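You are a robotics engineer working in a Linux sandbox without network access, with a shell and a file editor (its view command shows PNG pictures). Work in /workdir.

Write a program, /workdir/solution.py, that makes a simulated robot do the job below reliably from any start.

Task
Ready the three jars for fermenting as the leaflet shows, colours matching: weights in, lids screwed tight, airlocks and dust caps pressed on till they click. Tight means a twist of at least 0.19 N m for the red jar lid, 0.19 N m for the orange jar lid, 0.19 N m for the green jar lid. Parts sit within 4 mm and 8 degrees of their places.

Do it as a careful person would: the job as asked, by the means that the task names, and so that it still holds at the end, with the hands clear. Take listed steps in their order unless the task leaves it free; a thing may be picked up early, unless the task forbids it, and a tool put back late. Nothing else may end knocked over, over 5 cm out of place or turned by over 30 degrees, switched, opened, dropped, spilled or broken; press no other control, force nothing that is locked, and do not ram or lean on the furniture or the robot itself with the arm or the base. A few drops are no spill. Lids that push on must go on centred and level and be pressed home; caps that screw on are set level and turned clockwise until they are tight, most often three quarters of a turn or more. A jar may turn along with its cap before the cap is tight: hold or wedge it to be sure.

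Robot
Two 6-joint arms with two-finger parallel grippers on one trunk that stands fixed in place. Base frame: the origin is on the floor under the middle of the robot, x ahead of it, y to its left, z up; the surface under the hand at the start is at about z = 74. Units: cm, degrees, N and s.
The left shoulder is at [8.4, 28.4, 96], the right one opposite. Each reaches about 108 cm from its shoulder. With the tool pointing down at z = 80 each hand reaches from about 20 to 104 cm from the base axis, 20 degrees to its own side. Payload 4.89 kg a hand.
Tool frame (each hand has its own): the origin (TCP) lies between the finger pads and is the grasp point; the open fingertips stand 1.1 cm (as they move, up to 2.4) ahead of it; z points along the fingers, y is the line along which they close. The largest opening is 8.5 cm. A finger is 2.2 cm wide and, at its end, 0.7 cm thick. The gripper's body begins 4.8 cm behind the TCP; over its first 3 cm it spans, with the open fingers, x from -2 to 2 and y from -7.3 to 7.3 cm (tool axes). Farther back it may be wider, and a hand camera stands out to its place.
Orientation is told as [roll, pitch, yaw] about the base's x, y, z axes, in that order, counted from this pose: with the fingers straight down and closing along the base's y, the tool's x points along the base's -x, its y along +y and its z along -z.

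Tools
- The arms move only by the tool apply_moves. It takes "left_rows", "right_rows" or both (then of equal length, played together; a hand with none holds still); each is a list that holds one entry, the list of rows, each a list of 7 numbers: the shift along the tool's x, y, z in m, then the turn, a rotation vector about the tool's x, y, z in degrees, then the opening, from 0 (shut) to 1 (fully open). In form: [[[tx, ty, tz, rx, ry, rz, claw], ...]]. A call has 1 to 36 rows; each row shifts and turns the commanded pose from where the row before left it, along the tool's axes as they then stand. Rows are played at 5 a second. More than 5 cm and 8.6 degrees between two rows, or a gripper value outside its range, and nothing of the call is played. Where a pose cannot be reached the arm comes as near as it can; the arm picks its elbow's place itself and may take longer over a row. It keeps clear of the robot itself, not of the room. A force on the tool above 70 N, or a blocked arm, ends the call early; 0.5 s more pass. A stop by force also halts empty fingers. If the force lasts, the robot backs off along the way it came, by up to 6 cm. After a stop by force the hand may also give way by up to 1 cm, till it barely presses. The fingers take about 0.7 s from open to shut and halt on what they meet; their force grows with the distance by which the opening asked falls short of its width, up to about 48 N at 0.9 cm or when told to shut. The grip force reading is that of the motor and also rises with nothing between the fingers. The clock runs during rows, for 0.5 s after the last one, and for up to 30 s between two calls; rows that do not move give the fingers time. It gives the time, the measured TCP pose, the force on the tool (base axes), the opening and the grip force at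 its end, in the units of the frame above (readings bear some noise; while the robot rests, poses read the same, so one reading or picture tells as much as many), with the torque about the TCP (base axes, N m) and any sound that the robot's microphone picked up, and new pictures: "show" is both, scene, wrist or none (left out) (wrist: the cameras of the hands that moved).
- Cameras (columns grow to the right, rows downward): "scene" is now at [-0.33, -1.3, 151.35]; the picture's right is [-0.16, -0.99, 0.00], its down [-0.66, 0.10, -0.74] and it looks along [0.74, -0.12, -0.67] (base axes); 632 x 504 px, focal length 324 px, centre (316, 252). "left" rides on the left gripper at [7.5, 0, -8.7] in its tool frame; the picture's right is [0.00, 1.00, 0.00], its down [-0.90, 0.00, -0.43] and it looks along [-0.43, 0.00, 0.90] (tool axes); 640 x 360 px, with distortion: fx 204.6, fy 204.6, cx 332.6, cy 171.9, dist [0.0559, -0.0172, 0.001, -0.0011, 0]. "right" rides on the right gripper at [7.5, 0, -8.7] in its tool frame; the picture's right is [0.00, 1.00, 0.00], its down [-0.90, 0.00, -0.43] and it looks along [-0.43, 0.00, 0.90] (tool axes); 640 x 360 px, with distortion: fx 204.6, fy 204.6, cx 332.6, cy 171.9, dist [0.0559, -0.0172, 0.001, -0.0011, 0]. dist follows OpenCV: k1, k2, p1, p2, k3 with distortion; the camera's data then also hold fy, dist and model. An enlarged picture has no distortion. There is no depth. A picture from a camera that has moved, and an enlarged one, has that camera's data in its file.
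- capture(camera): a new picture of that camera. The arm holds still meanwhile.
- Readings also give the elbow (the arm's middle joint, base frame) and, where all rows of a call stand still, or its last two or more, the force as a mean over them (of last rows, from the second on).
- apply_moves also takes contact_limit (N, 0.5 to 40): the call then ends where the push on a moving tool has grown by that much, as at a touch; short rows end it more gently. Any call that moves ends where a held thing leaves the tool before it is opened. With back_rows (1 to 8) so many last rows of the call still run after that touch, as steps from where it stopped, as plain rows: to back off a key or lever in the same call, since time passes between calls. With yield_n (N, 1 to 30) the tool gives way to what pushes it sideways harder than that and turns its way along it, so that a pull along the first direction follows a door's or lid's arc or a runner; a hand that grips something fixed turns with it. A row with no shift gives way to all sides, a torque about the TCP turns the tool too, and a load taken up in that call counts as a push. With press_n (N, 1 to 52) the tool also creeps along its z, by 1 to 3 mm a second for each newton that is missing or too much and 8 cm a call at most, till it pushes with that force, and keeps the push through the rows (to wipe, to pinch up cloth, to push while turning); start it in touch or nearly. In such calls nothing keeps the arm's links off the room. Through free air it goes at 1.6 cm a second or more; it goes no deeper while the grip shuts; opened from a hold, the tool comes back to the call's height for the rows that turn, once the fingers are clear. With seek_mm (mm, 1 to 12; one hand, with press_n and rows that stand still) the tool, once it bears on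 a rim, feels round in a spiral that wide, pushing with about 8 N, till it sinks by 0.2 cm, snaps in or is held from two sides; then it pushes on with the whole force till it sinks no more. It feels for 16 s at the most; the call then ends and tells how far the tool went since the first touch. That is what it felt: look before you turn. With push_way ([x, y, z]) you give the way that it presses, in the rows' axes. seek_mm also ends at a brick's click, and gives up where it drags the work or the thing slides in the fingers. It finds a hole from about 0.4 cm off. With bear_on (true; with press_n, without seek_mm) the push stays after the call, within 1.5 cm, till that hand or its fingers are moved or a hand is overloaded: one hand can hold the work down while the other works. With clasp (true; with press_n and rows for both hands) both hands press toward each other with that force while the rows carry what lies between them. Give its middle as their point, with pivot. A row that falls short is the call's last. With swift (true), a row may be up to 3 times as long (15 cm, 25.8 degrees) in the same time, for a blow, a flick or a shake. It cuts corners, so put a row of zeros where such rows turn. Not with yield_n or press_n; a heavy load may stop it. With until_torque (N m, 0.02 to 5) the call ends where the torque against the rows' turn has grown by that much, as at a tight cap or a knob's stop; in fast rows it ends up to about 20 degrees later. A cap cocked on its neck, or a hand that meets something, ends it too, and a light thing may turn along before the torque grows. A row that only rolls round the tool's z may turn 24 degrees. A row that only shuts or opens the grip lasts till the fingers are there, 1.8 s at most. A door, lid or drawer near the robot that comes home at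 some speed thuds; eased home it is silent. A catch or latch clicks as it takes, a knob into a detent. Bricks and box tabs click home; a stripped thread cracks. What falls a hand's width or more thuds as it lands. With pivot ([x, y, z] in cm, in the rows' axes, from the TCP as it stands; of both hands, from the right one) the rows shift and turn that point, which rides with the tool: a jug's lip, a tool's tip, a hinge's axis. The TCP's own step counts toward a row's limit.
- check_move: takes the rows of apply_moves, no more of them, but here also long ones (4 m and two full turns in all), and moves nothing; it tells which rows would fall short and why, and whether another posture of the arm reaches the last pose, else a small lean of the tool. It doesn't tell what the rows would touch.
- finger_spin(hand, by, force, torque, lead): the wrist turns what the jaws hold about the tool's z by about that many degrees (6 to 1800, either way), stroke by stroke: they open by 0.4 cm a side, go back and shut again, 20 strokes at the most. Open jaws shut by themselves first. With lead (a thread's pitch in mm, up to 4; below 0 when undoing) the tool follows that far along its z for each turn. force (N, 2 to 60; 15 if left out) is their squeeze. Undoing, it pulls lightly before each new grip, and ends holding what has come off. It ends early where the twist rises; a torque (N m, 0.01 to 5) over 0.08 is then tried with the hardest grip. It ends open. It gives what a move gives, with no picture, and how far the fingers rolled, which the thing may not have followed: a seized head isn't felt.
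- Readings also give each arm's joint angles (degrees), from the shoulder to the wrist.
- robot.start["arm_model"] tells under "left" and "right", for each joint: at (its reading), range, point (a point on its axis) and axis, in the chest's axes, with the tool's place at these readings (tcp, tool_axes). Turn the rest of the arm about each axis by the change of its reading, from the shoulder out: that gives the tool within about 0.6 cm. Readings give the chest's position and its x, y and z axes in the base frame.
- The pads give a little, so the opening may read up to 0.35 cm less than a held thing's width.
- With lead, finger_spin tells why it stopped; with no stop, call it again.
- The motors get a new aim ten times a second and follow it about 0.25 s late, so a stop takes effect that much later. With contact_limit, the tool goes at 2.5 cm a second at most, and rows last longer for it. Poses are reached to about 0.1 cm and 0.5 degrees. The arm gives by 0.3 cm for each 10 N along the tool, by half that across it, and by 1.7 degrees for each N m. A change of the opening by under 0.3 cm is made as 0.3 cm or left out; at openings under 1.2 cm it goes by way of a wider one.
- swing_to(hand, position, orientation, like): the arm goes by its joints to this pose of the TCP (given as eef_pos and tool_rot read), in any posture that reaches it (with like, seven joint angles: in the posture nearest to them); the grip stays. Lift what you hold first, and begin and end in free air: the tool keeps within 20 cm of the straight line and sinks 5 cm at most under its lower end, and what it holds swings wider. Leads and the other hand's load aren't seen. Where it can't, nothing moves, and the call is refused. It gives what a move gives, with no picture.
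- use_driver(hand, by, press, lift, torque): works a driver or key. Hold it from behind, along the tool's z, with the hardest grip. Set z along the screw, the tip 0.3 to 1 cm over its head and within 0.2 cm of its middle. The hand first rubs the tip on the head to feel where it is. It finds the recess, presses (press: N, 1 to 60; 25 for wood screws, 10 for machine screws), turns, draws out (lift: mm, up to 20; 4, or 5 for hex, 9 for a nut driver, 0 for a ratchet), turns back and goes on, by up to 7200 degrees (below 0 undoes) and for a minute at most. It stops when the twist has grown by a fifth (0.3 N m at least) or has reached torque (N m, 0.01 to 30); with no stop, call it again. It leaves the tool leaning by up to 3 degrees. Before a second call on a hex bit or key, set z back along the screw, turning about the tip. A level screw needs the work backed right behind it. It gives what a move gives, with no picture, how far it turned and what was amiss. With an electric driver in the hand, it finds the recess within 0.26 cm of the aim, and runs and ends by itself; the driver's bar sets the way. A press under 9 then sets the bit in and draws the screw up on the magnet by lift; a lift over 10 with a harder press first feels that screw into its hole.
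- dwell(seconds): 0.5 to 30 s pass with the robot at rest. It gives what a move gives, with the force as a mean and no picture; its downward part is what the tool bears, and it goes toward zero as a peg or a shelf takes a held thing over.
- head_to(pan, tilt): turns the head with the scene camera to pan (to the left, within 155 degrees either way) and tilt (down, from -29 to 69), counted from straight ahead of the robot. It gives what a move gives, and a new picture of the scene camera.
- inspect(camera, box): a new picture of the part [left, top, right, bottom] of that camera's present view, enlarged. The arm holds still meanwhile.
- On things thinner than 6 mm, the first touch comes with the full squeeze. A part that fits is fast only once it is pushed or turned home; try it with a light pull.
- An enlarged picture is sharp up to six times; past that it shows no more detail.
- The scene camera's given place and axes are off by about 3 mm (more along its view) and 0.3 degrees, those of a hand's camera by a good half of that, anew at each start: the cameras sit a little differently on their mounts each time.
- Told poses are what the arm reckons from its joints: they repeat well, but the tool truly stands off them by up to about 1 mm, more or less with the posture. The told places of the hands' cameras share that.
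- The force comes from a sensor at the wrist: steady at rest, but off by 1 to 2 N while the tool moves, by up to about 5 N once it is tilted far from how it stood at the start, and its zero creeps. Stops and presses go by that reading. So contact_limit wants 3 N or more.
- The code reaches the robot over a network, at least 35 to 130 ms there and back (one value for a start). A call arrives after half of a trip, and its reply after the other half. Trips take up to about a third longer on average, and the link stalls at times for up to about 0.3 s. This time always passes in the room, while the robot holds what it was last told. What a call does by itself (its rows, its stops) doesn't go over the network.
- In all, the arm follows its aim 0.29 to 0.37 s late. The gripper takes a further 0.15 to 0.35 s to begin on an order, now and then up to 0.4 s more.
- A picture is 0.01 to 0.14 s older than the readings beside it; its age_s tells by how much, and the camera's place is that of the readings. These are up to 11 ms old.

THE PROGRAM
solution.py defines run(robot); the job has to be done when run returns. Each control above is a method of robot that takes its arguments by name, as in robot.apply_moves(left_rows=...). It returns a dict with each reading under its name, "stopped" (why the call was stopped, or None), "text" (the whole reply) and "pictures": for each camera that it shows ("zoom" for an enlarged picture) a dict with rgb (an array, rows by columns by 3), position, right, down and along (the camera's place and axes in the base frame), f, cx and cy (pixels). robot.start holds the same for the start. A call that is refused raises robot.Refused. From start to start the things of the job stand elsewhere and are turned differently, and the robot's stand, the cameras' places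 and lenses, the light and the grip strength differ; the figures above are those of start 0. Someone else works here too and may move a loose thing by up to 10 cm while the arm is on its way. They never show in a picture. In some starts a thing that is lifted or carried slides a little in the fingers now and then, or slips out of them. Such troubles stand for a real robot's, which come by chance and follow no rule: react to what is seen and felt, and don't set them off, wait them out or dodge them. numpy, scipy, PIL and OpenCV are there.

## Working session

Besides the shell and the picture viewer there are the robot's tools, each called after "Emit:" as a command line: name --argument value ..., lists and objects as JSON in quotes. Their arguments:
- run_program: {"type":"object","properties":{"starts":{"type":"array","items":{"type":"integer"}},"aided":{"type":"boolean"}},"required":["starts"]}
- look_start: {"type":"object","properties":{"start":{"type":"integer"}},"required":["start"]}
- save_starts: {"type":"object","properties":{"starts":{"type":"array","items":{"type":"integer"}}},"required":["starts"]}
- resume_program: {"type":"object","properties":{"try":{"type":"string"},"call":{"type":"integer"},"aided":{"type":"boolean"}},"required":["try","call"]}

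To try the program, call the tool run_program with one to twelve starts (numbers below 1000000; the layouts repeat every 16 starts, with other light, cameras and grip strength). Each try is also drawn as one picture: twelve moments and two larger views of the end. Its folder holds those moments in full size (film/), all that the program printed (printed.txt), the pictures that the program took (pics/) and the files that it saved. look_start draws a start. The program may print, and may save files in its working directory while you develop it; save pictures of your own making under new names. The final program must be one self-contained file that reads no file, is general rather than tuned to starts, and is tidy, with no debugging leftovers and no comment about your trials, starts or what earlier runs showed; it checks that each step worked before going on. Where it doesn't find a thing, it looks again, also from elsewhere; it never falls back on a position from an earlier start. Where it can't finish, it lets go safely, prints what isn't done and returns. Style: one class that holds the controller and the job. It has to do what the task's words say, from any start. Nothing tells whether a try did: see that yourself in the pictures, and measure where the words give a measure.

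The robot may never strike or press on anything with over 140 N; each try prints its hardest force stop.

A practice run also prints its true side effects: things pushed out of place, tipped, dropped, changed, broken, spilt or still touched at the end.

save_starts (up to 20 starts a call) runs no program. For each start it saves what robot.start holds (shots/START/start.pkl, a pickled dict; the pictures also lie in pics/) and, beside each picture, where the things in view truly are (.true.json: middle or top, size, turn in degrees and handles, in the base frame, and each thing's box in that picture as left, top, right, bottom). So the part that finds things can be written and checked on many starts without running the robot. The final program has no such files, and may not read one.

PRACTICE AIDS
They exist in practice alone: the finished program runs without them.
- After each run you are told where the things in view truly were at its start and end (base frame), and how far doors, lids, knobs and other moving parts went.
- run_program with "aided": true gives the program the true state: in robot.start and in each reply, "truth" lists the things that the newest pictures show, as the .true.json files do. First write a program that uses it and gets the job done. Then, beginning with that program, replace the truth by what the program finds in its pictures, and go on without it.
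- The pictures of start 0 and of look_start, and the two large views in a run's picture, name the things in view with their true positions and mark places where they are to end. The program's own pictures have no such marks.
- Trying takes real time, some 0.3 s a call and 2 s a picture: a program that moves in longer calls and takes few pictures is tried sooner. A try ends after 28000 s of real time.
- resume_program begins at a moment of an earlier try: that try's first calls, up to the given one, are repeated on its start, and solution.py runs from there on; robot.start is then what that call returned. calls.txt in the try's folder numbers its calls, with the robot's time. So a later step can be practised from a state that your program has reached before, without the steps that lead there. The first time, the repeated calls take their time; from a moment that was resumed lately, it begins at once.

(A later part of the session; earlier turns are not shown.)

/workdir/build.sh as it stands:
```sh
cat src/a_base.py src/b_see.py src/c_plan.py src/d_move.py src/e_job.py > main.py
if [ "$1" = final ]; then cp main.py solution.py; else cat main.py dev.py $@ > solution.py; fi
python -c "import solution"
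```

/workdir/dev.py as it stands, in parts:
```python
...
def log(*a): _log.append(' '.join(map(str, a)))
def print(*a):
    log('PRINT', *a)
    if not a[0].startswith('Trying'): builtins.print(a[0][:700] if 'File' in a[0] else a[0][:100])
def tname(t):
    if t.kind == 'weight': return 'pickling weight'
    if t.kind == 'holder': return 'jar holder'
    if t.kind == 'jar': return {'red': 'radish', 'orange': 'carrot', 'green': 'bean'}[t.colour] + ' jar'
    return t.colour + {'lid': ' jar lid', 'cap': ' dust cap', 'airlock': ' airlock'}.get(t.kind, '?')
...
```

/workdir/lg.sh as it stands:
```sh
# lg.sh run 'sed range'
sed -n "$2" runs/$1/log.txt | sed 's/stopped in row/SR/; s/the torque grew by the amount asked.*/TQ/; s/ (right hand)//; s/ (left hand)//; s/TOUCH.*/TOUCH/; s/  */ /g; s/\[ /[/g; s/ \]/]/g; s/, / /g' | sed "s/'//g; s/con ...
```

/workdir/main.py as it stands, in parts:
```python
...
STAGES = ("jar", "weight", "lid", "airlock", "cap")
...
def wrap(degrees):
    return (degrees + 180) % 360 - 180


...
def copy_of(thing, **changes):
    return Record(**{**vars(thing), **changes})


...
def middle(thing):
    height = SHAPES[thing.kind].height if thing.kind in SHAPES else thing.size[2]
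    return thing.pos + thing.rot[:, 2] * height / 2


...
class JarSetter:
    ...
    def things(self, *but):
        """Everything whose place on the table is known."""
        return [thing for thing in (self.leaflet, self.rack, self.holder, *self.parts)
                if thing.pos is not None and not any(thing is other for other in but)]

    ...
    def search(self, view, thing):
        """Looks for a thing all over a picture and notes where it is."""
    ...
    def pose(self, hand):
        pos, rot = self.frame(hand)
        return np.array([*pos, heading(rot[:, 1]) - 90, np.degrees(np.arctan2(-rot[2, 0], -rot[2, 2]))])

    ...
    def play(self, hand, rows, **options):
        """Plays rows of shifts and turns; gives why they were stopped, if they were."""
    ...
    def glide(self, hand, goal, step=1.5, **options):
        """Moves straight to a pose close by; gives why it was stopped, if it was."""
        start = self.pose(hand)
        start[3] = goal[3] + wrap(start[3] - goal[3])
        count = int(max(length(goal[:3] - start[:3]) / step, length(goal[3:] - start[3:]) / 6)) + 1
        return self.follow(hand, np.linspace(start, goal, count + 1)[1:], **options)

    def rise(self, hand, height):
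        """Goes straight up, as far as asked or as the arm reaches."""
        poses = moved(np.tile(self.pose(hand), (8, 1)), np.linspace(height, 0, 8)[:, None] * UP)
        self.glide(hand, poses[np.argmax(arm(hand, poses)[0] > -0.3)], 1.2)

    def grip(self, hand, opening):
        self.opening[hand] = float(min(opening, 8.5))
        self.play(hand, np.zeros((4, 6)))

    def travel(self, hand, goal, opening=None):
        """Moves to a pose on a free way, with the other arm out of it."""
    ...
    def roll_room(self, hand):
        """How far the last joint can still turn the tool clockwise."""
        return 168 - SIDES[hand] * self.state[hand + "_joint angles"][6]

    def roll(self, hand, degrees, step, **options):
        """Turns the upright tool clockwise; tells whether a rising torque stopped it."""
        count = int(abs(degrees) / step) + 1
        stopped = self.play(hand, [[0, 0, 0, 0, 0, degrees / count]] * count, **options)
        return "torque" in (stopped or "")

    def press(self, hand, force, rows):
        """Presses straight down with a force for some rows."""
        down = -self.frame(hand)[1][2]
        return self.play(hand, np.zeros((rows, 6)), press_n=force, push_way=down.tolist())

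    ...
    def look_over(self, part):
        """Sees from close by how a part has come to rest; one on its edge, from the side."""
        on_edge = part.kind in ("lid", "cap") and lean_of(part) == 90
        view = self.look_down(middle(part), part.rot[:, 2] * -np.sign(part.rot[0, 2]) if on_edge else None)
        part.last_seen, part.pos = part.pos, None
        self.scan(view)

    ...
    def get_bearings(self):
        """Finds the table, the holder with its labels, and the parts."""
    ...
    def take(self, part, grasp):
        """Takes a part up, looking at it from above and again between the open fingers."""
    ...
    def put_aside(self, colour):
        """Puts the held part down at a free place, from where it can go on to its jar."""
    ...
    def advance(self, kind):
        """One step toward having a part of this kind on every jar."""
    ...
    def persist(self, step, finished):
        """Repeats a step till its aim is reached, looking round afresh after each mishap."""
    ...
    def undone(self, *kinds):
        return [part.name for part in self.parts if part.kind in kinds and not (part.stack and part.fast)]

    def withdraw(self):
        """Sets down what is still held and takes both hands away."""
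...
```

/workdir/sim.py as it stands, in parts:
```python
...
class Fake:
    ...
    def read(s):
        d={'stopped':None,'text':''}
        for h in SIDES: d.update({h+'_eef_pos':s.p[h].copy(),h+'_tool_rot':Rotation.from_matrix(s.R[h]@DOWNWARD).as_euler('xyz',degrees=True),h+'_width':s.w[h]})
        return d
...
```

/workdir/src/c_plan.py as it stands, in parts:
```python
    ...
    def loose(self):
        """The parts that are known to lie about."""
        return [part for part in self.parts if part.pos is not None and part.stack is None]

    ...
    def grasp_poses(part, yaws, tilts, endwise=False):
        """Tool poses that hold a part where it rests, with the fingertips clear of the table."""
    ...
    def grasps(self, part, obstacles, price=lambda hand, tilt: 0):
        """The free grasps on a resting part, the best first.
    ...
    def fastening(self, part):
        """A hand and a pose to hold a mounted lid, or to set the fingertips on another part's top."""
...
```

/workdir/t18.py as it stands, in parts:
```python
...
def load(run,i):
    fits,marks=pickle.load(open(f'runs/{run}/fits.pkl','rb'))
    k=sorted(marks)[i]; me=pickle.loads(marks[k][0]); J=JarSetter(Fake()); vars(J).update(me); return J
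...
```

Emit:
run_program --starts '[69,79,80,81,82,83,84,85,86,87,88,89]' --aided true

```text
start 69: the program ran to its end; ended at 673 s after 351 calls; force stops 0; side effects: none; picture: runs/024_start69/film.png
truly, at the start (base frame, cm): jar holder middle [86.3, -16.3, 75.4], turned -89.0 degrees; radish jar middle [70.2, -10.4, 79.2], turned -38.0 degrees; pickling weight middle [97.6, -2.9, 75.1], turned 13.0 degrees; carrot jar middle [69.2, 3.6, 79.2], turned -105.0 degrees; pickling weight middle [82.8, 11.2, 75.1], turned -138.0 degrees; bean jar middle [75.6, 23.7, 79.2], turned -176.0 degrees; pickling weight middle [91.6, 25.7, 75.1], turned 135.0 degrees; red jar lid middle [97.8, -39.9, 74.9], turned 64.0 degrees; red airlock middle [76.6, -52.8, 75.6], turned 147.0 degrees; red dust cap middle [73.7, -21.5, 74.7], turned 29.0 degrees; orange jar lid middle [68.0, -44.0, 74.9], turned -42.0 degrees; orange airlock middle [99.4, -49.8, 75.6], turned 115.0 degrees; orange dust cap middle [66.4, -21.1, 74.7], turned 39.0 degrees; green jar lid middle [82.0, -39.2, 74.9], turned -94.0 degrees; green airlock middle [71.9, -30.3, 75.6], turned -78.0 degrees; green dust cap middle [95.8, -27.6, 74.7], turned 158.0 degrees
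truly, at the end (base frame, cm): jar holder middle [86.5, -16.3, 75.4], turned -89.0 degrees; radish jar middle [86.5, -7.7, 80.0], turned 15.0 degrees; pickling weight middle [86.5, -7.6, 83.5], turned -23.0 degrees; carrot jar middle [86.6, -16.1, 80.0], turned -109.0 degrees; pickling weight middle [86.7, -24.6, 83.5], turned -155.0 degrees; bean jar middle [86.7, -24.6, 80.0], turned 63.0 degrees; pickling weight middle [86.7, -16.1, 83.5], turned 131.0 degrees; red jar lid middle [86.5, -7.7, 85.0], turned 17.0 degrees; red airlock middle [86.5, -7.7, 88.5], turned 180.0 degrees; red dust cap middle [86.5, -7.7, 91.7], turned -91.0 degrees; orange jar lid middle [86.6, -16.1, 85.0], turned -85.0 degrees; orange airlock middle [86.6, -16.1, 88.5], turned -179.0 degrees; orange dust cap middle [86.6, -16.1, 91.7], turned -6.0 degrees; green jar lid middle [86.7, -24.6, 85.0], turned 123.0 degrees; green airlock middle [86.7, -24.6, 88.5], turned 179.0 degrees; green dust cap middle [86.7, -24.6, 91.7], turned 128.0 degrees
real 841s cpu 18s mishaps 0 slips 0 {'red': 'jwlac', 'orange': 'jwlac', 'green': 'jwlac'}

start 79: the program ran to its end; ended at 777 s after 395 calls; force stops 0; side effects: none; picture: runs/024_start79/film.png
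truly, at the start (base frame, cm): jar holder middle [87.0, 5.0, 75.4], turned -90.0 degrees; radish jar middle [82.5, 24.4, 79.2], turned 129.0 degrees; pickling weight middle [68.2, 33.2, 75.1], turned 17.0 degrees; carrot jar middle [92.7, 33.8, 79.2], turned -39.0 degrees; pickling weight middle [71.8, 13.1, 75.1], turned -44.0 degrees; bean jar middle [96.3, 17.6, 79.2], turned -180.0 degrees; pickling weight middle [75.4, 34.1, 75.1], turned 146.0 degrees; red jar lid middle [78.0, -27.9, 74.9], turned -27.0 degrees; red airlock middle [72.7, -15.2, 75.6], turned -124.0 degrees; red dust cap middle [71.2, 21.3, 74.7], turned 2.0 degrees; orange jar lid middle [78.0, -0.4, 74.9], turned -174.0 degrees; orange airlock middle [95.5, -5.9, 75.6], turned -57.0 degrees; orange dust cap middle [72.0, -36.2, 74.7], turned -141.0 degrees; green jar lid middle [68.0, -24.3, 74.9], turned 14.0 degrees; green airlock middle [79.0, -40.1, 75.6], turned -87.0 degrees; green dust cap middle [69.1, 0.7, 74.7], turned -3.0 degrees
truly, at the end (base frame, cm): jar holder middle [86.2, 4.9, 75.4], turned -90.0 degrees; radish jar middle [86.4, 13.4, 80.0], turned 119.0 degrees; pickling weight middle [86.4, 13.4, 83.5], turned 7.0 degrees; carrot jar middle [86.3, 4.9, 80.0], turned -157.0 degrees; pickling weight middle [86.3, -3.5, 83.5], turned -130.0 degrees; bean jar middle [86.3, -3.5, 80.0], turned 94.0 degrees; pickling weight middle [86.4, 4.8, 83.5], turned -163.0 degrees; red jar lid middle [86.4, 13.4, 85.0], turned -42.0 degrees; red airlock middle [86.4, 13.4, 88.5], turned -180.0 degrees; red dust cap middle [86.4, 13.4, 91.7], turned 62.0 degrees; orange jar lid middle [86.3, 4.9, 85.0], turned -144.0 degrees; orange airlock middle [86.3, 4.9, 88.5], turned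 135.0 degrees; orange dust cap middle [86.3, 4.9, 91.7], turned -137.0 degrees; green jar lid middle [86.3, -3.5, 85.0], turned 176.0 degrees; green airlock middle [86.3, -3.5, 88.5], turned -180.0 degrees; green dust cap middle [86.3, -3.5, 91.7], turned -3.0 degrees
real 941s cpu 30s mishaps 2 slips 1 {'red': 'jwlac', 'orange': 'jwlac', 'green': 'jwlac'}

start 80: the program ran to its end; ended at 652 s after 335 calls; force stops 0; side effects: none; picture: runs/024_start80/film.png
truly, at the start (base frame, cm): jar holder middle [80.0, -9.7, 75.4], turned 6.0 degrees; radish jar middle [105.0, 14.6, 79.2], turned -58.0 degrees; pickling weight middle [70.2, 7.5, 75.1], turned -159.0 degrees; carrot jar middle [83.2, 24.8, 79.2], turned -118.0 degrees; pickling weight middle [91.8, 12.2, 75.1], turned -121.0 degrees; bean jar middle [68.3, 18.0, 79.2], turned 80.0 degrees; pickling weight middle [69.8, 31.4, 75.1], turned -76.0 degrees; red jar lid middle [71.0, -54.6, 74.9], turned 180.0 degrees; red airlock middle [74.7, -23.5, 75.6], turned 126.0 degrees; red dust cap middle [101.2, 6.1, 74.7], turned -79.0 degrees; orange jar lid middle [74.5, -42.5, 74.9], turned -17.0 degrees; orange airlock middle [89.3, -59.1, 75.6], turned -64.0 degrees; orange dust cap middle [86.6, 1.4, 74.7], turned 50.0 degrees; green jar lid middle [67.6, -33.1, 74.9], turned 126.0 degrees; green airlock middle [93.0, -22.0, 75.6], turned -109.0 degrees; green dust cap middle [76.9, -31.8, 74.7], turned -9.0 degrees
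truly, at the end (base frame, cm): jar holder middle [80.1, -9.7, 75.4], turned 6.0 degrees; radish jar middle [71.8, -10.4, 80.0], turned -54.0 degrees; pickling weight middle [71.8, -10.4, 83.5], turned 146.0 degrees; carrot jar middle [80.1, -9.5, 80.0], turned -56.0 degrees; pickling weight middle [88.7, -8.6, 83.5], turned 136.0 degrees; bean jar middle [88.7, -8.7, 80.0], turned 67.0 degrees; pickling weight middle [80.0, -9.4, 83.5], turned -149.0 degrees; red jar lid middle [71.8, -10.4, 85.0], turned 88.0 degrees; red airlock middle [71.8, -10.4, 88.5], turned -180.0 degrees; red dust cap middle [71.8, -10.4, 91.7], turned -63.0 degrees; orange jar lid middle [80.1, -9.5, 85.0], turned -127.0 degrees; orange airlock middle [80.1, -9.5, 88.5], turned -136.0 degrees; orange dust cap middle [80.1, -9.5, 91.7], turned 80.0 degrees; green jar lid middle [88.7, -8.7, 85.0], turned -86.0 degrees; green airlock middle [88.7, -8.7, 88.5], turned 180.0 degrees; green dust cap middle [88.7, -8.7, 91.7], turned -9.0 degrees
real 794s cpu 16s mishaps 0 slips 0 {'red': 'jwlac', 'orange': 'jwlac', 'green': 'jwlac'}

start 81: the program ran to its end; ended at 770 s after 365 calls; force stops 0; side effects: none; picture: runs/024_start81/film.png
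truly, at the start (base frame, cm): jar holder middle [86.8, -10.7, 75.4], turned -92.0 degrees; radish jar middle [74.9, 28.3, 79.2], turned -21.0 degrees; pickling weight middle [80.8, 11.6, 75.1], turned 167.0 degrees; carrot jar middle [84.2, 41.2, 79.2], turned 0.0 degrees; pickling weight middle [98.1, -1.8, 75.1], turned 79.0 degrees; bean jar middle [75.5, -9.7, 79.2], turned -163.0 degrees; pickling weight middle [98.2, 6.0, 75.1], turned -2.0 degrees; red jar lid middle [98.5, -39.7, 74.9], turned -157.0 degrees; red airlock middle [73.8, -33.0, 75.6], turned -70.0 degrees; red dust cap middle [71.6, -1.2, 74.7], turned -143.0 degrees; orange jar lid middle [99.2, -11.6, 74.9], turned -67.0 degrees; orange airlock middle [82.3, -54.2, 75.6], turned -179.0 degrees; orange dust cap middle [82.8, -37.1, 74.7], turned 63.0 degrees; green jar lid middle [68.2, -21.5, 74.9], turned -41.0 degrees; green airlock middle [75.5, -56.8, 75.6], turned -73.0 degrees; green dust cap middle [78.4, 1.4, 74.7], turned -169.0 degrees
truly, at the end (base frame, cm): jar holder middle [86.2, -3.4, 75.4], turned -91.0 degrees; radish jar middle [86.5, 5.1, 80.0], turned 29.0 degrees; pickling weight middle [86.1, -11.8, 83.5], turned 133.0 degrees; carrot jar middle [86.3, -3.3, 80.0], turned -91.0 degrees; pickling weight middle [86.3, -3.3, 83.5], turned -146.0 degrees; bean jar middle [86.1, -11.8, 80.0], turned 164.0 degrees; pickling weight middle [86.5, 5.1, 83.5], turned 139.0 degrees; red jar lid middle [86.5, 5.1, 85.0], turned 157.0 degrees; red airlock middle [86.5, 5.1, 88.5], turned 180.0 degrees; red dust cap middle [86.5, 5.1, 91.7], turned -38.0 degrees; orange jar lid middle [86.3, -3.3, 85.0], turned -166.0 degrees; orange airlock middle [86.3, -3.3, 88.5], turned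 180.0 degrees; orange dust cap middle [86.3, -3.3, 91.7], turned 62.0 degrees; green jar lid middle [86.1, -11.8, 85.0], turned 158.0 degrees; green airlock middle [86.1, -11.8, 88.5], turned -166.0 degrees; green dust cap middle [86.1, -11.8, 91.7], turned -169.0 degrees
real 947s cpu 29s mishaps 1 slips 0 {'red': 'jwlac', 'orange': 'jwlac', 'green': 'jwlac'}

start 82: the program ran to its end; ended at 718 s after 366 calls; force stops 0; side effects: none; picture: runs/024_start82/film.png
truly, at the start (base frame, cm): jar holder middle [86.0, -11.0, 75.4], turned -88.0 degrees; radish jar middle [90.5, 37.1, 79.2], turned -107.0 degrees; pickling weight middle [95.7, 9.6, 75.1], turned 44.0 degrees; carrot jar middle [93.0, 20.3, 79.2], turned -133.0 degrees; pickling weight middle [69.1, 13.1, 75.1], turned -27.0 degrees; bean jar middle [83.6, 21.4, 79.2], turned 116.0 degrees; pickling weight middle [71.3, 24.0, 75.1], turned 47.0 degrees; red jar lid middle [67.5, -45.0, 74.9], turned 40.0 degrees; red airlock middle [95.4, -7.1, 75.6], turned -121.0 degrees; red dust cap middle [65.6, -14.2, 74.7], turned 175.0 degrees; orange jar lid middle [80.8, -32.0, 74.9], turned -115.0 degrees; orange airlock middle [71.8, -36.0, 75.6], turned -179.0 degrees; orange dust cap middle [73.2, -11.3, 74.7], turned -173.0 degrees; green jar lid middle [86.4, -54.8, 74.9], turned -68.0 degrees; green airlock middle [99.9, -45.3, 75.6], turned 156.0 degrees; green dust cap middle [76.2, 4.0, 74.7], turned 131.0 degrees
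truly, at the end (base frame, cm): jar holder middle [86.1, -11.0, 75.4], turned -88.0 degrees; radish jar middle [86.0, -2.5, 80.0], turned -160.0 degrees; pickling weight middle [86.0, -2.5, 83.5], turned -144.0 degrees; carrot jar middle [86.3, -10.8, 80.0], turned 142.0 degrees; pickling weight middle [86.5, -19.3, 83.5], turned -45.0 degrees; bean jar middle [86.5, -19.3, 80.0], turned 68.0 degrees; pickling weight middle [86.3, -10.8, 83.5], turned 36.0 degrees; red jar lid middle [86.0, -2.5, 85.0], turned -5.0 degrees; red airlock middle [86.0, -2.5, 88.5], turned -172.0 degrees; red dust cap middle [86.0, -2.5, 91.7], turned 176.0 degrees; orange jar lid middle [86.3, -10.8, 85.0], turned -179.0 degrees; orange airlock middle [86.3, -10.8, 88.5], turned -180.0 degrees; orange dust cap middle [86.3, -10.8, 91.7], turned 127.0 degrees; green jar lid middle [86.5, -19.3, 85.0], turned 118.0 degrees; green airlock middle [86.5, -19.3, 88.5], turned -159.0 degrees; green dust cap middle [86.5, -19.3, 91.7], turned 131.0 degrees
real 869s cpu 20s mishaps 0 slips 0 {'red': 'jwlac', 'orange': 'jwlac', 'green': 'jwlac'}

start 83: the program ran to its end; ended at 624 s after 330 calls; force stops 0; side effects: none; picture: runs/024_start83/film.png
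truly, at the start (base frame, cm): jar holder middle [86.7, -19.6, 75.4], turned -85.0 degrees; radish jar middle [105.6, 12.5, 79.2], turned 159.0 degrees; pickling weight middle [65.1, -23.8, 75.1], turned 93.0 degrees; carrot jar middle [89.8, 22.4, 79.2], turned -71.0 degrees; pickling weight middle [63.8, -10.2, 75.1], turned -179.0 degrees; bean jar middle [74.2, -20.7, 79.2], turned -44.0 degrees; pickling weight middle [82.5, 7.7, 75.1], turned -165.0 degrees; red jar lid middle [82.0, -55.8, 74.9], turned -15.0 degrees; red airlock middle [73.2, -64.8, 75.6], turned -25.0 degrees; red dust cap middle [75.5, 11.4, 74.7], turned -94.0 degrees; orange jar lid middle [95.6, -68.3, 74.9], turned -22.0 degrees; orange airlock middle [80.6, -30.6, 75.6], turned -121.0 degrees; orange dust cap middle [78.1, -36.7, 74.7], turned -1.0 degrees; green jar lid middle [98.1, -40.4, 74.9], turned -171.0 degrees; green airlock middle [97.5, -27.8, 75.6], turned -78.0 degrees; green dust cap middle [65.8, -36.7, 74.7], turned 157.0 degrees
truly, at the end (base frame, cm): jar holder middle [86.8, -19.6, 75.4], turned -85.0 degrees; radish jar middle [86.2, -10.9, 80.0], turned 107.0 degrees; pickling weight middle [87.5, -28.0, 83.5], turned 79.0 degrees; carrot jar middle [87.0, -19.4, 80.0], turned -149.0 degrees; pickling weight middle [86.9, -19.5, 83.5], turned 152.0 degrees; bean jar middle [87.6, -28.0, 80.0], turned -57.0 degrees; pickling weight middle [86.3, -11.0, 83.5], turned -172.0 degrees; red jar lid middle [86.2, -10.9, 85.0], turned -49.0 degrees; red airlock middle [86.2, -10.9, 88.5], turned -33.0 degrees; red dust cap middle [86.2, -10.9, 91.7], turned -140.0 degrees; orange jar lid middle [87.0, -19.4, 85.0], turned -153.0 degrees; orange airlock middle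 [87.0, -19.4, 88.5], turned -167.0 degrees; orange dust cap middle [87.0, -19.4, 91.7], turned -13.0 degrees; green jar lid middle [87.6, -28.0, 85.0], turned 51.0 degrees; green airlock middle [87.6, -28.0, 88.5], turned -180.0 degrees; green dust cap middle [87.6, -28.0, 91.7], turned 156.0 degrees
real 785s cpu 17s mishaps 2 slips 1 {'red': 'jwlac', 'orange': 'jwlac', 'green': 'jwlac'}

start 84: the program ran to its end; ended at 636 s after 329 calls; force stops 0; side effects: none; picture: runs/024_start84/film.png
truly, at the start (base frame, cm): jar holder middle [87.8, -12.9, 75.4], turned 102.0 degrees; radish jar middle [87.0, 10.5, 79.2], turned 140.0 degrees; pickling weight middle [70.2, -11.0, 75.1], turned -144.0 degrees; carrot jar middle [93.6, 33.5, 79.2], turned 8.0 degrees; pickling weight middle [68.1, 2.1, 75.1], turned 22.0 degrees; bean jar middle [77.8, 30.1, 79.2], turned 74.0 degrees; pickling weight middle [69.1, 20.9, 75.1], turned -96.0 degrees; red jar lid middle [71.4, -48.3, 74.9], turned 122.0 degrees; red airlock middle [99.3, -41.7, 75.6], turned -133.0 degrees; red dust cap middle [70.4, -17.9, 74.7], turned 167.0 degrees; orange jar lid middle [70.2, -35.2, 74.9], turned -35.0 degrees; orange airlock middle [91.9, -58.2, 75.6], turned 145.0 degrees; orange dust cap middle [66.9, -27.1, 74.7], turned -88.0 degrees; green jar lid middle [82.5, -54.1, 74.9], turned 102.0 degrees; green airlock middle [96.6, -49.6, 75.6], turned -14.0 degrees; green dust cap middle [81.3, -35.0, 74.7], turned 2.0 degrees
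truly, at the end (base frame, cm): jar holder middle [87.9, -12.8, 75.4], turned 101.0 degrees; radish jar middle [89.7, -21.1, 80.0], turned 95.0 degrees; pickling weight middle [86.3, -4.3, 83.5], turned 141.0 degrees; carrot jar middle [87.8, -12.7, 80.0], turned -50.0 degrees; pickling weight middle [89.7, -21.1, 83.5], turned -39.0 degrees; bean jar middle [86.2, -4.3, 80.0], turned 178.0 degrees; pickling weight middle [87.8, -12.6, 83.5], turned -141.0 degrees; red jar lid middle [89.7, -21.1, 85.0], turned -22.0 degrees; red airlock middle [89.7, -21.1, 88.5], turned -180.0 degrees; red dust cap middle [89.7, -21.1, 91.7], turned 91.0 degrees; orange jar lid middle [87.8, -12.7, 85.0], turned -144.0 degrees; orange airlock middle [87.8, -12.7, 88.5], turned -180.0 degrees; orange dust cap middle [87.8, -12.7, 91.7], turned 167.0 degrees; green jar lid middle [86.2, -4.3, 85.0], turned 136.0 degrees; green airlock middle [86.2, -4.3, 88.5], turned 170.0 degrees; green dust cap middle [86.2, -4.3, 91.7], turned -118.0 degrees
real 803s cpu 16s mishaps 1 slips 0 {'red': 'jwlac', 'orange': 'jwlac', 'green': 'jwlac'}

start 85: the program ran to its end; ended at 697 s after 350 calls; force stops 0; side effects: none; picture: runs/024_start85/film.png
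truly, at the start (base frame, cm): jar holder middle [86.3, -16.3, 75.4], turned -89.0 degrees; radish jar middle [70.2, -10.4, 79.2], turned -38.0 degrees; pickling weight middle [97.6, -2.9, 75.1], turned 13.0 degrees; carrot jar middle [69.2, 3.6, 79.2], turned -105.0 degrees; pickling weight middle [82.8, 11.2, 75.1], turned -138.0 degrees; bean jar middle [75.6, 23.7, 79.2], turned -176.0 degrees; pickling weight middle [91.6, 25.7, 75.1], turned 135.0 degrees; red jar lid middle [97.8, -39.9, 74.9], turned 64.0 degrees; red airlock middle [76.6, -52.8, 75.6], turned 147.0 degrees; red dust cap middle [73.7, -21.5, 74.7], turned 29.0 degrees; orange jar lid middle [68.0, -44.0, 74.9], turned -42.0 degrees; orange airlock middle [99.4, -49.8, 75.6], turned 115.0 degrees; orange dust cap middle [66.4, -21.1, 74.7], turned 39.0 degrees; green jar lid middle [82.0, -39.2, 74.9], turned -94.0 degrees; green airlock middle [71.9, -30.3, 75.6], turned -78.0 degrees; green dust cap middle [95.8, -27.6, 74.7], turned 158.0 degrees
truly, at the end (base frame, cm): jar holder middle [86.4, -16.3, 75.4], turned -89.0 degrees; radish jar middle [86.4, -7.7, 80.0], turned 20.0 degrees; pickling weight middle [86.5, -7.7, 83.5], turned -19.0 degrees; carrot jar middle [86.5, -16.3, 80.0], turned -121.0 degrees; pickling weight middle [86.7, -24.8, 83.5], turned 137.0 degrees; bean jar middle [86.6, -24.8, 80.0], turned -6.0 degrees; pickling weight middle [86.6, -16.3, 83.5], turned 119.0 degrees; red jar lid middle [86.4, -7.7, 85.0], turned 66.0 degrees; red airlock middle [86.4, -7.7, 88.5], turned -173.0 degrees; red dust cap middle [86.4, -7.7, 91.7], turned -91.0 degrees; orange jar lid middle [86.5, -16.3, 85.0], turned -94.0 degrees; orange airlock middle [86.5, -16.3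, 88.5], turned 180.0 degrees; orange dust cap middle [86.5, -16.3, 91.7], turned 9.0 degrees; green jar lid middle [86.6, -24.8, 85.0], turned 52.0 degrees; green airlock middle [86.6, -24.8, 88.5], turned 180.0 degrees; green dust cap middle [86.6, -24.8, 91.7], turned 128.0 degrees
real 882s cpu 19s mishaps 1 slips 0 {'red': 'jwlac', 'orange': 'jwlac', 'green': 'jwlac'}

start 86: the program ran to its end; ended at 741 s after 371 calls; force stops 0; side effects: none; picture: runs/024_start86/film.png
truly, at the start (base frame, cm): jar holder middle [91.6, -5.1, 75.4], turned -92.0 degrees; radish jar middle [94.7, 28.4, 79.2], turned -12.0 degrees; pickling weight middle [81.4, 20.3, 75.1], turned -7.0 degrees; carrot jar middle [94.0, 18.5, 79.2], turned -9.0 degrees; pickling weight middle [67.7, 38.0, 75.1], turned -167.0 degrees; bean jar middle [76.6, 12.7, 79.2], turned 144.0 degrees; pickling weight middle [73.0, 27.5, 75.1], turned 41.0 degrees; red jar lid middle [77.6, -10.7, 74.9], turned 152.0 degrees; red airlock middle [82.3, -35.5, 75.6], turned 95.0 degrees; red dust cap middle [86.3, 13.5, 74.7], turned 138.0 degrees; orange jar lid middle [74.2, -39.0, 74.9], turned -105.0 degrees; orange airlock middle [74.3, -50.9, 75.6], turned 156.0 degrees; orange dust cap middle [70.1, -1.5, 74.7], turned 96.0 degrees; green jar lid middle [83.5, -51.1, 74.9], turned 95.0 degrees; green airlock middle [96.9, -37.8, 75.6], turned 73.0 degrees; green dust cap middle [82.6, -1.5, 74.7], turned -90.0 degrees
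truly, at the end (base frame, cm): jar holder middle [86.6, -4.7, 75.4], turned -86.0 degrees; radish jar middle [86.2, 3.7, 80.0], turned -5.0 degrees; pickling weight middle [86.8, -4.6, 83.5], turned -160.0 degrees; carrot jar middle [86.8, -4.5, 80.0], turned -99.0 degrees; pickling weight middle [86.2, 3.7, 83.5], turned -84.0 degrees; bean jar middle [87.4, -13.0, 80.0], turned 129.0 degrees; pickling weight middle [87.4, -13.0, 83.5], turned 0.0 degrees; red jar lid middle [86.2, 3.7, 85.0], turned 108.0 degrees; red airlock middle [86.2, 3.7, 88.5], turned 175.0 degrees; red dust cap middle [86.2, 3.7, 91.7], turned -162.0 degrees; orange jar lid middle [86.8, -4.5, 85.0], turned -64.0 degrees; orange airlock middle [86.8, -4.5, 88.5], turned -165.0 degrees; orange dust cap middle [86.8, -4.5, 91.7], turned 96.0 degrees; green jar lid middle [87.4, -13.0, 85.0], turned -41.0 degrees; green airlock middle [87.4, -13.0, 88.5], turned -168.0 degrees; green dust cap middle [87.4, -13.0, 91.7], turned -166.0 degrees
real 910s cpu 22s mishaps 0 slips 0 {'red': 'jwlac', 'orange': 'jwlac', 'green': 'jwlac'}

start 87: the program ran to its end; ended at 733 s after 351 calls; force stops 0; side effects: none; picture: runs/024_start87/film.png
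truly, at the start (base frame, cm): jar holder middle [90.2, -7.0, 75.4], turned 89.0 degrees; radish jar middle [87.1, 44.3, 79.2], turned 86.0 degrees; pickling weight middle [79.4, -8.9, 75.1], turned -88.0 degrees; carrot jar middle [76.7, 22.7, 79.2], turned 179.0 degrees; pickling weight middle [77.3, -1.5, 75.1], turned 7.0 degrees; bean jar middle [73.5, 13.7, 79.2], turned -136.0 degrees; pickling weight middle [77.3, 4.8, 75.1], turned 6.0 degrees; red jar lid middle [70.3, -47.4, 74.9], turned 32.0 degrees; red airlock middle [96.0, -27.0, 75.6], turned 79.0 degrees; red dust cap middle [69.2, -26.3, 74.7], turned -29.0 degrees; orange jar lid middle [78.3, -25.5, 74.9], turned 143.0 degrees; orange airlock middle [82.9, -48.9, 75.6], turned 93.0 degrees; orange dust cap middle [69.5, -8.8, 74.7], turned -145.0 degrees; green jar lid middle [101.4, -42.7, 74.9], turned 82.0 degrees; green airlock middle [69.2, -34.4, 75.6], turned -172.0 degrees; green dust cap middle [86.4, 17.6, 74.7], turned -121.0 degrees
truly, at the end (base frame, cm): jar holder middle [86.9, -6.6, 75.4], turned 101.0 degrees; radish jar middle [88.7, -14.9, 80.0], turned 3.0 degrees; pickling weight middle [87.1, -6.4, 83.5], turned 140.0 degrees; carrot jar middle [87.0, -6.5, 80.0], turned 77.0 degrees; pickling weight middle [88.7, -14.9, 83.5], turned -61.0 degrees; bean jar middle [85.4, 1.7, 80.0], turned -172.0 degrees; pickling weight middle [85.4, 1.6, 83.5], turned -15.0 degrees; red jar lid middle [88.7, -14.9, 85.0], turned -119.0 degrees; red airlock middle [88.7, -14.9, 88.5], turned -174.0 degrees; red dust cap middle [88.7, -14.9, 91.7], turned -118.0 degrees; orange jar lid middle [87.0, -6.5, 85.0], turned -159.0 degrees; orange airlock middle [87.0, -6.5, 88.5],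 turned -165.0 degrees; orange dust cap middle [87.0, -6.5, 91.7], turned 95.0 degrees; green jar lid middle [85.4, 1.7, 85.0], turned -28.0 degrees; green airlock middle [85.4, 1.7, 88.5], turned 180.0 degrees; green dust cap middle [85.4, 1.7, 91.7], turned -121.0 degrees
real 925s cpu 25s mishaps 0 slips 0 {'red': 'jwlac', 'orange': 'jwlac', 'green': 'jwlac'}

start 88: the program ran to its end; ended at 810 s after 393 calls; force stops 0; side effects: none; picture: runs/024_start88/film.png
truly, at the start (base frame, cm): jar holder middle [86.9, -3.3, 75.4], turned -88.0 degrees; radish jar middle [77.1, 2.7, 79.2], turned 2.0 degrees; pickling weight middle [88.7, 19.7, 75.1], turned -46.0 degrees; carrot jar middle [94.5, 43.0, 79.2], turned -33.0 degrees; pickling weight middle [98.4, 8.1, 75.1], turned 57.0 degrees; bean jar middle [76.3, 11.3, 79.2], turned 149.0 degrees; pickling weight middle [78.0, 32.0, 75.1], turned 21.0 degrees; red jar lid middle [91.1, -50.2, 74.9], turned -70.0 degrees; red airlock middle [97.2, -4.9, 75.6], turned 110.0 degrees; red dust cap middle [66.0, -18.3, 74.7], turned -60.0 degrees; orange jar lid middle [78.4, -27.2, 74.9], turned 51.0 degrees; orange airlock middle [99.2, -32.5, 75.6], turned 126.0 degrees; orange dust cap middle [66.7, -28.8, 74.7], turned -17.0 degrees; green jar lid middle [98.0, -19.9, 74.9], turned -117.0 degrees; green airlock middle [77.4, -16.1, 75.6], turned 67.0 degrees; green dust cap middle [69.2, -0.3, 74.7], turned 73.0 degrees
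truly, at the end (base frame, cm): jar holder middle [86.5, -4.8, 75.4], turned -82.0 degrees; radish jar middle [85.5, 3.6, 80.0], turned 108.0 degrees; pickling weight middle [87.7, -13.1, 83.5], turned -139.0 degrees; carrot jar middle [86.5, -4.6, 80.0], turned -120.0 degrees; pickling weight middle [86.6, -4.7, 83.5], turned -45.0 degrees; bean jar middle [87.8, -13.2, 80.0], turned 101.0 degrees; pickling weight middle [85.6, 3.6, 83.5], turned 80.0 degrees; red jar lid middle [85.5, 3.6, 85.0], turned -152.0 degrees; red airlock middle [85.5, 3.6, 88.5], turned -171.0 degrees; red dust cap middle [85.5, 3.6, 91.7], turned 46.0 degrees; orange jar lid middle [86.5, -4.6, 85.0], turned -105.0 degrees; orange airlock middle [86.5, -4.6, 88.5], turned 179.0 degrees; orange dust cap middle [86.5, -4.6, 91.7], turned -139.0 degrees; green jar lid middle [87.8, -13.2, 85.0], turned 51.0 degrees; green airlock middle [87.8, -13.2, 88.5], turned -174.0 degrees; green dust cap middle [87.8, -13.2, 91.7], turned -17.0 degrees
real 955s cpu 25s mishaps 2 slips 0 {'red': 'jwlac', 'orange': 'jwlac', 'green': 'jwlac'}

start 89: the program ran to its end; ended at 631 s after 331 calls; force stops 0; side effects: none; picture: runs/024_start89/film.png
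truly, at the start (base frame, cm): jar holder middle [83.2, -23.9, 75.4], turned -86.0 degrees; radish jar middle [102.5, 5.3, 79.2], turned -95.0 degrees; pickling weight middle [70.2, -1.6, 75.1], turned 61.0 degrees; carrot jar middle [79.7, 9.2, 79.2], turned 86.0 degrees; pickling weight middle [70.0, -21.3, 75.1], turned -16.0 degrees; bean jar middle [92.3, -0.6, 79.2], turned -157.0 degrees; pickling weight middle [83.4, 18.0, 75.1], turned -20.0 degrees; red jar lid middle [82.6, -56.4, 74.9], turned -176.0 degrees; red airlock middle [104.5, -45.3, 75.6], turned -143.0 degrees; red dust cap middle [76.8, -5.5, 74.7], turned -176.0 degrees; orange jar lid middle [80.3, -69.3, 74.9], turned 137.0 degrees; orange airlock middle [72.6, -34.1, 75.6], turned 95.0 degrees; orange dust cap middle [97.6, -37.5, 74.7], turned 69.0 degrees; green jar lid middle [69.9, -43.9, 74.9], turned -28.0 degrees; green airlock middle [95.1, -23.7, 75.6], turned 83.0 degrees; green dust cap middle [65.9, -28.5, 74.7], turned -177.0 degrees
truly, at the end (base frame, cm): jar holder middle [83.3, -23.9, 75.4], turned -86.0 degrees; radish jar middle [82.7, -15.2, 80.0], turned -168.0 degrees; pickling weight middle [83.4, -23.8, 83.5], turned 45.0 degrees; carrot jar middle [83.4, -23.7, 80.0], turned 69.0 degrees; pickling weight middle [84.1, -32.3, 83.5], turned -25.0 degrees; bean jar middle [84.0, -32.3, 80.0], turned 103.0 degrees; pickling weight middle [82.8, -15.2, 83.5], turned -47.0 degrees; red jar lid middle [82.7, -15.2, 85.0], turned 132.0 degrees; red airlock middle [82.7, -15.2, 88.5], turned -175.0 degrees; red dust cap middle [82.7, -15.2, 91.7], turned -151.0 degrees; orange jar lid middle [83.4, -23.7, 85.0], turned 9.0 degrees; orange airlock middle [83.4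, -23.7, 88.5], turned -165.0 degrees; orange dust cap middle [83.4, -23.7, 91.7], turned 24.0 degrees; green jar lid middle [84.0, -32.3, 85.0], turned 169.0 degrees; green airlock middle [84.0, -32.3, 88.5], turned -171.0 degrees; green dust cap middle [84.0, -32.3, 91.7], turned -179.0 degrees
real 794s cpu 18s mishaps 1 slips 0 {'red': 'jwlac', 'orange': 'jwlac', 'green': 'jwlac'}
```

```bash
cd /workdir; grep -n PRINT runs/024_*/log.txt | sed 's/runs.024_//; s/.log.txt//; s/PRINT Trying again//'; awk 'length>110' main.py | wc -l; awk 'length>100' main.py | wc -l; awk '{ if (length>m) m=length } END {print m}' main.py; python -m pyflakes main.py 2>&1 | head
```

```text
start79:55:: the orange airlock doesn't lie as the grasp was planned.
start79:503:: the orange cap slipped out of the fingers.
start81:15:: the holder has moved.
start83:228:: the orange lid doesn't lie as the grasp was planned.
start83:282:: the red airlock slipped out of the fingers.
start84:18:: the green jar doesn't lie as the grasp was planned.
start85:370:: the red airlock doesn't lie as the grasp was planned.
start88:359:: the red airlock doesn't lie as the grasp was planned.
start88:428:: the red airlock doesn't lie as the grasp was planned.
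start89:64:: the red jar doesn't lie as the grasp was planned.
8
75
115
python3.13: No module named pyflakes
```

```bash
cd /workdir && cat runs/02[0124]_*/log.txt | grep -o "#[0-9]* t[0-9.]* [a-z_]* .*heard:.*" | sed 's/#[0-9]* t[0-9.]* \([a-z_]*\) .*heard:/\1/' | sort | uniq -c | sort -rn | head -20; n=$(grep -n "MOUNT red lid" runs/024_start84/log.txt | head -1 | cut -d: -f1); ./lg.sh 024_start84 "$((n+5)),$((n+28))p" 200; python - <<'EOF'
import glob,re,numpy as np
M=[];F=[]
for f in glob.glob('runs/02[0124]_*/log.txt'):
    L=open(f).read().split('\n')
    for i,l in enumerate(L[:-1]):
        m=re.search(r'F \[(.*?)\] M \[(.*?)\]',l)
        if m: F.append(np.linalg.norm(eval(m[1])))
        if ' roll ' in l and 'press_n' in l and ' grip ' in L[i+1] and ' glide ' in L[i+2]: M.append((eval(m[2])[2],float(re.search(r"until_torque': ([\d.]+)",l)[1])))
M=np.array(M); print(len(M),'Mz at last stop',np.percentile(M[:,0],[0,1,5,50,95,100]),'asked',np.percentile(M[:,1],[0,50,100]),'maxF',max(F))
EOF
```

```text
    274 press snap
      1 travel thud / stopped in row 11 (right hand): the held thing left the tool; the commanded pose is now the measured one
      1 travel crash, thud, thud, thud, thud
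 fit68 z38 find_seat red jar q0.91 d[0.04 0.03 0.02] err [0.01 -0.02 0.07] tilt 0.0/0 
 #119 t226.0 glide r n4 [89.66 -21.22 88.28 -45.1 0.2] F [-0.2 0.7 0.0] M [-0.1 -0.04 -0.01] w 5.75 50.6 
 #120 t228.6 insert r n13 [89.54 -21.18 86.85 -45.1 0.1] F [-0.9 -0.2 1.0] M [-0.01 -0.09 0.01] w 5.75 50.6 {cl: 3.5} SR 10: TOUCH
 #121 t230.8 grip r n4 [89.54 -21.18 86.85 -45.1 0.1] F [-0.2 0.5 0.6] M [-0.04 -0.04 0.02] w 7.15 0.1 
 #122 t232.3 glide r n4 [89.55 -21.19 91.02 -45.1 0.2] F [-0.3 1.2 0.2] M [-0.15 -0.05 -0.01] w 7.15 0.2 
 fit69 z39 find_seated red lid q0.87 d[-0.06 -0.04 0.31] err [-0.05 0.04 0.01] tilt 0.0/0 
ADVANCE lid call 123
 #124 t234.2 travel r n5 [89.57 -21.23 89.4 -45.1 0.1] F [-0.4 1.5 0.8] M [-0.22 -0.05 0.03] w 7.15 0.2 
 #125 t236.9 roll r n10 [89.58 -21.24 89.42 -188.7 0.] F [-0.6 1.2 0.9] M [-0.17 -0.08 0.0] w 7.15 0.1 
 #126 t239.1 glide r n7 [89.57 -21.25 86.33 -188.7 -0.] F [-0.4 0.0 0.4] M [-0.01 -0.05 0.0] w 7.15 0.0 {cl: 5} 
 #127 t241.2 grip r n4 [89.57 -21.26 86.36 -188.7 -0.] F [-0.2 0.3 3.2] M [-0.08 -0.02 0.0] w 5.75 50.0 
 #128 t246.2 roll r n19 [89.61 -21.28 86.05 -123.5 0.] F [-1.3 -0.1 11.9] M [-0.05 0.11 0.03] w 5.75 50.9 {press_n: 12 until_torque: 0.12} 
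 #129 t249.0 grip r n4 [89.61 -21.28 86.06 -123.8 0.] F [-0.4 0.4 0.5] M [-0.06 -0.05 0.0] w 7.15 0.1 
 #130 t252.3 roll r n13 [89.6 -21.22 85.47 -189.2 0.2] F [-0.5 0.7 0.2] M [-0.08 -0.06 0.0] w 7.15 0.1 
 #131 t253.5 glide r n2 [89.51 -21.28 86.36 -189.2 0.2] F [0.2 1.0 0.1] M [-0.14 0.03 -0.02] w 7.15 0.1 {cl: 5} 
 #132 t255.6 grip r n4 [89.5 -21.25 86.4 -189.2 0.2] F [-0.3 0.9 0.3] M [-0.11 -0.03 -0.01] w 5.75 50.2 
 #133 t258.8 roll r n19 [89.62 -21.3 86.26 29.9 0.2] F [-0.2 0.8 1.5] M [-0.15 -0.03 -0.03] w 5.75 50.3 {press_n: 12 until_torque: 0.12} SR 10: TQ
 #134 t262.9 roll r n19 [89.82 -21.27 86.13 12.9 0.6] F [-3.4 -0.8 2.8] M [-0.03 0.04 -0.04] w 5.75 49.8 {press_n: 23 until_torque: 0.29000000000000004} SR 12: TQ
 #135 t265.6 roll r n9 [89.86 -21.12 86.08 4.7 1.1] F [-2.9 0.7 3.7] M [-0.13 -0.08 -0.01] w 5.75 49.2 {press_n: 23 until_torque: 0.30000000000000004} SR 6: TQ
 #136 t268.0 grip r n4 [89.83 -21.12 86.08 4.8 1.2] F [-0.2 1.0 0.7] M [-0.15 -0.05 0.02] w 7.25 0.0 
 #137 t269.4 glide r n3 [89.86 -21.14 89.48 4.8 1.2] F [-0.2 0.4 -0.5] M [-0.05 -0.02 -0.01] w 7.25 0.0 
 fit70 z40 find_seated red lid q0.87 d[0.03 0.07 -0.16] err [-0.06 -0.04 0.04] tilt 0.0/0 
ADVANCE lid call 138
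TAKE green lid [82.76 -54.24 74.95] right [82.76 -54.24 76.32 -0. 0.] open 8.5 cost 4.2 direct True
141 Mz at last stop [-0.1  -0.1  -0.07 -0.04  0.    0.04] asked [0.28 0.3  0.38] maxF 41.75380222207314
```

```bash
cd /workdir; grep -l -i "torque" e*.py; python - <<'EOF'
import pickle
fits,marks=pickle.load(open('runs/024_start84/fits.pkl','rb'))
print([t for t in fits[70]['truth'] if t['name'] in('red jar lid','radish jar')])
EOF
```

```text
e2.py
e3.py
[{'name': 'radish jar', 'centre': [89.7, -21.1, 80.0], 'size': [5.5, 5.5, 10.5], 'yaw': 95.0, 'tilt': 0, 'foot_top_z': [74.8, 85.3]}, {'name': 'red jar lid', 'centre': [89.7, -21.1, 85.0], 'size': [5.8, 5.8, 1.9], 'yaw': -21.0, 'tilt': 0, 'foot_top_z': [84.0, 85.9]}]
```

```bash
cd /workdir && cat > e14.py <<'EOF'

class Exp(Dev):
    def rel(s, hand, lid):
        s.robot.capture(camera=hand); T = {t['name']: t['yaw'] for t in s.robot.truth}
        return wrap(T.get(tname(lid), np.nan) - T.get(tname(s.stacks[lid.stack][0]), np.nan))
    def fasten(s, lid):
        super().fasten(lid)
        way = s.fastening(lid); h = way.hand; s.travel(h, way.look, 7.2); s.roll(h, s.roll_room(h) - 200, 23)
        s.glide(h, s.grasp_poses(lid, [s.pose(h)[3]], [0])[0], 0.45, contact_limit=5)
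        idle = s.robot.dwell(seconds=1)[h + '_moment'][2]; r0 = s.rel(h, lid); s.grip(h, 0); s.press(h, 34, 5); out = []
        for k in range(14):
            s.play(h, [[0, 0, 0, 0, 0, 1.5]] + [[0] * 6] * 4, press_n=34); m = s.state[h + '_moment'][2] - idle
            out.append(f"{m:.2f}:{-wrap(s.rel(h, lid) - r0):.0f}")
            if m > 0.37: break
        s.grip(h, 7.2); s.rise(h, 3.5); builtins.print(lid.name, ' '.join(out))
    def run(s):
        s.get_bearings()
        if s.holder.pos[1] < -18:
            for kind in STAGES[:3]: s.persist(lambda: s.advance(kind), lambda: not s.undone(kind))
            return
        for p in [p for p in s.loose() if p.kind == 'airlock']:
            G = [g for g in s.grasps(p, s.things(p)) if g.endwise]
            if G:
                try:
                    s.take(p, copy_of(G[0], direct=False)); s.put_aside(p.colour); b = middle(p); s.look_over(p); builtins.print('endwise', p.name, b, middle(p))
                except RuntimeError as e: builtins.print('endwise FAIL', e)
        p = [p for p in s.loose() if p.kind == 'jar'][1]; s.take(p, copy_of(s.grasps(p, s.things(p))[0], direct=False))
        s.stopover = lambda *a: (None, None); s.withdraw()
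Dev = Exp
EOF
./build.sh e14.py
```

```text
(no output)
```

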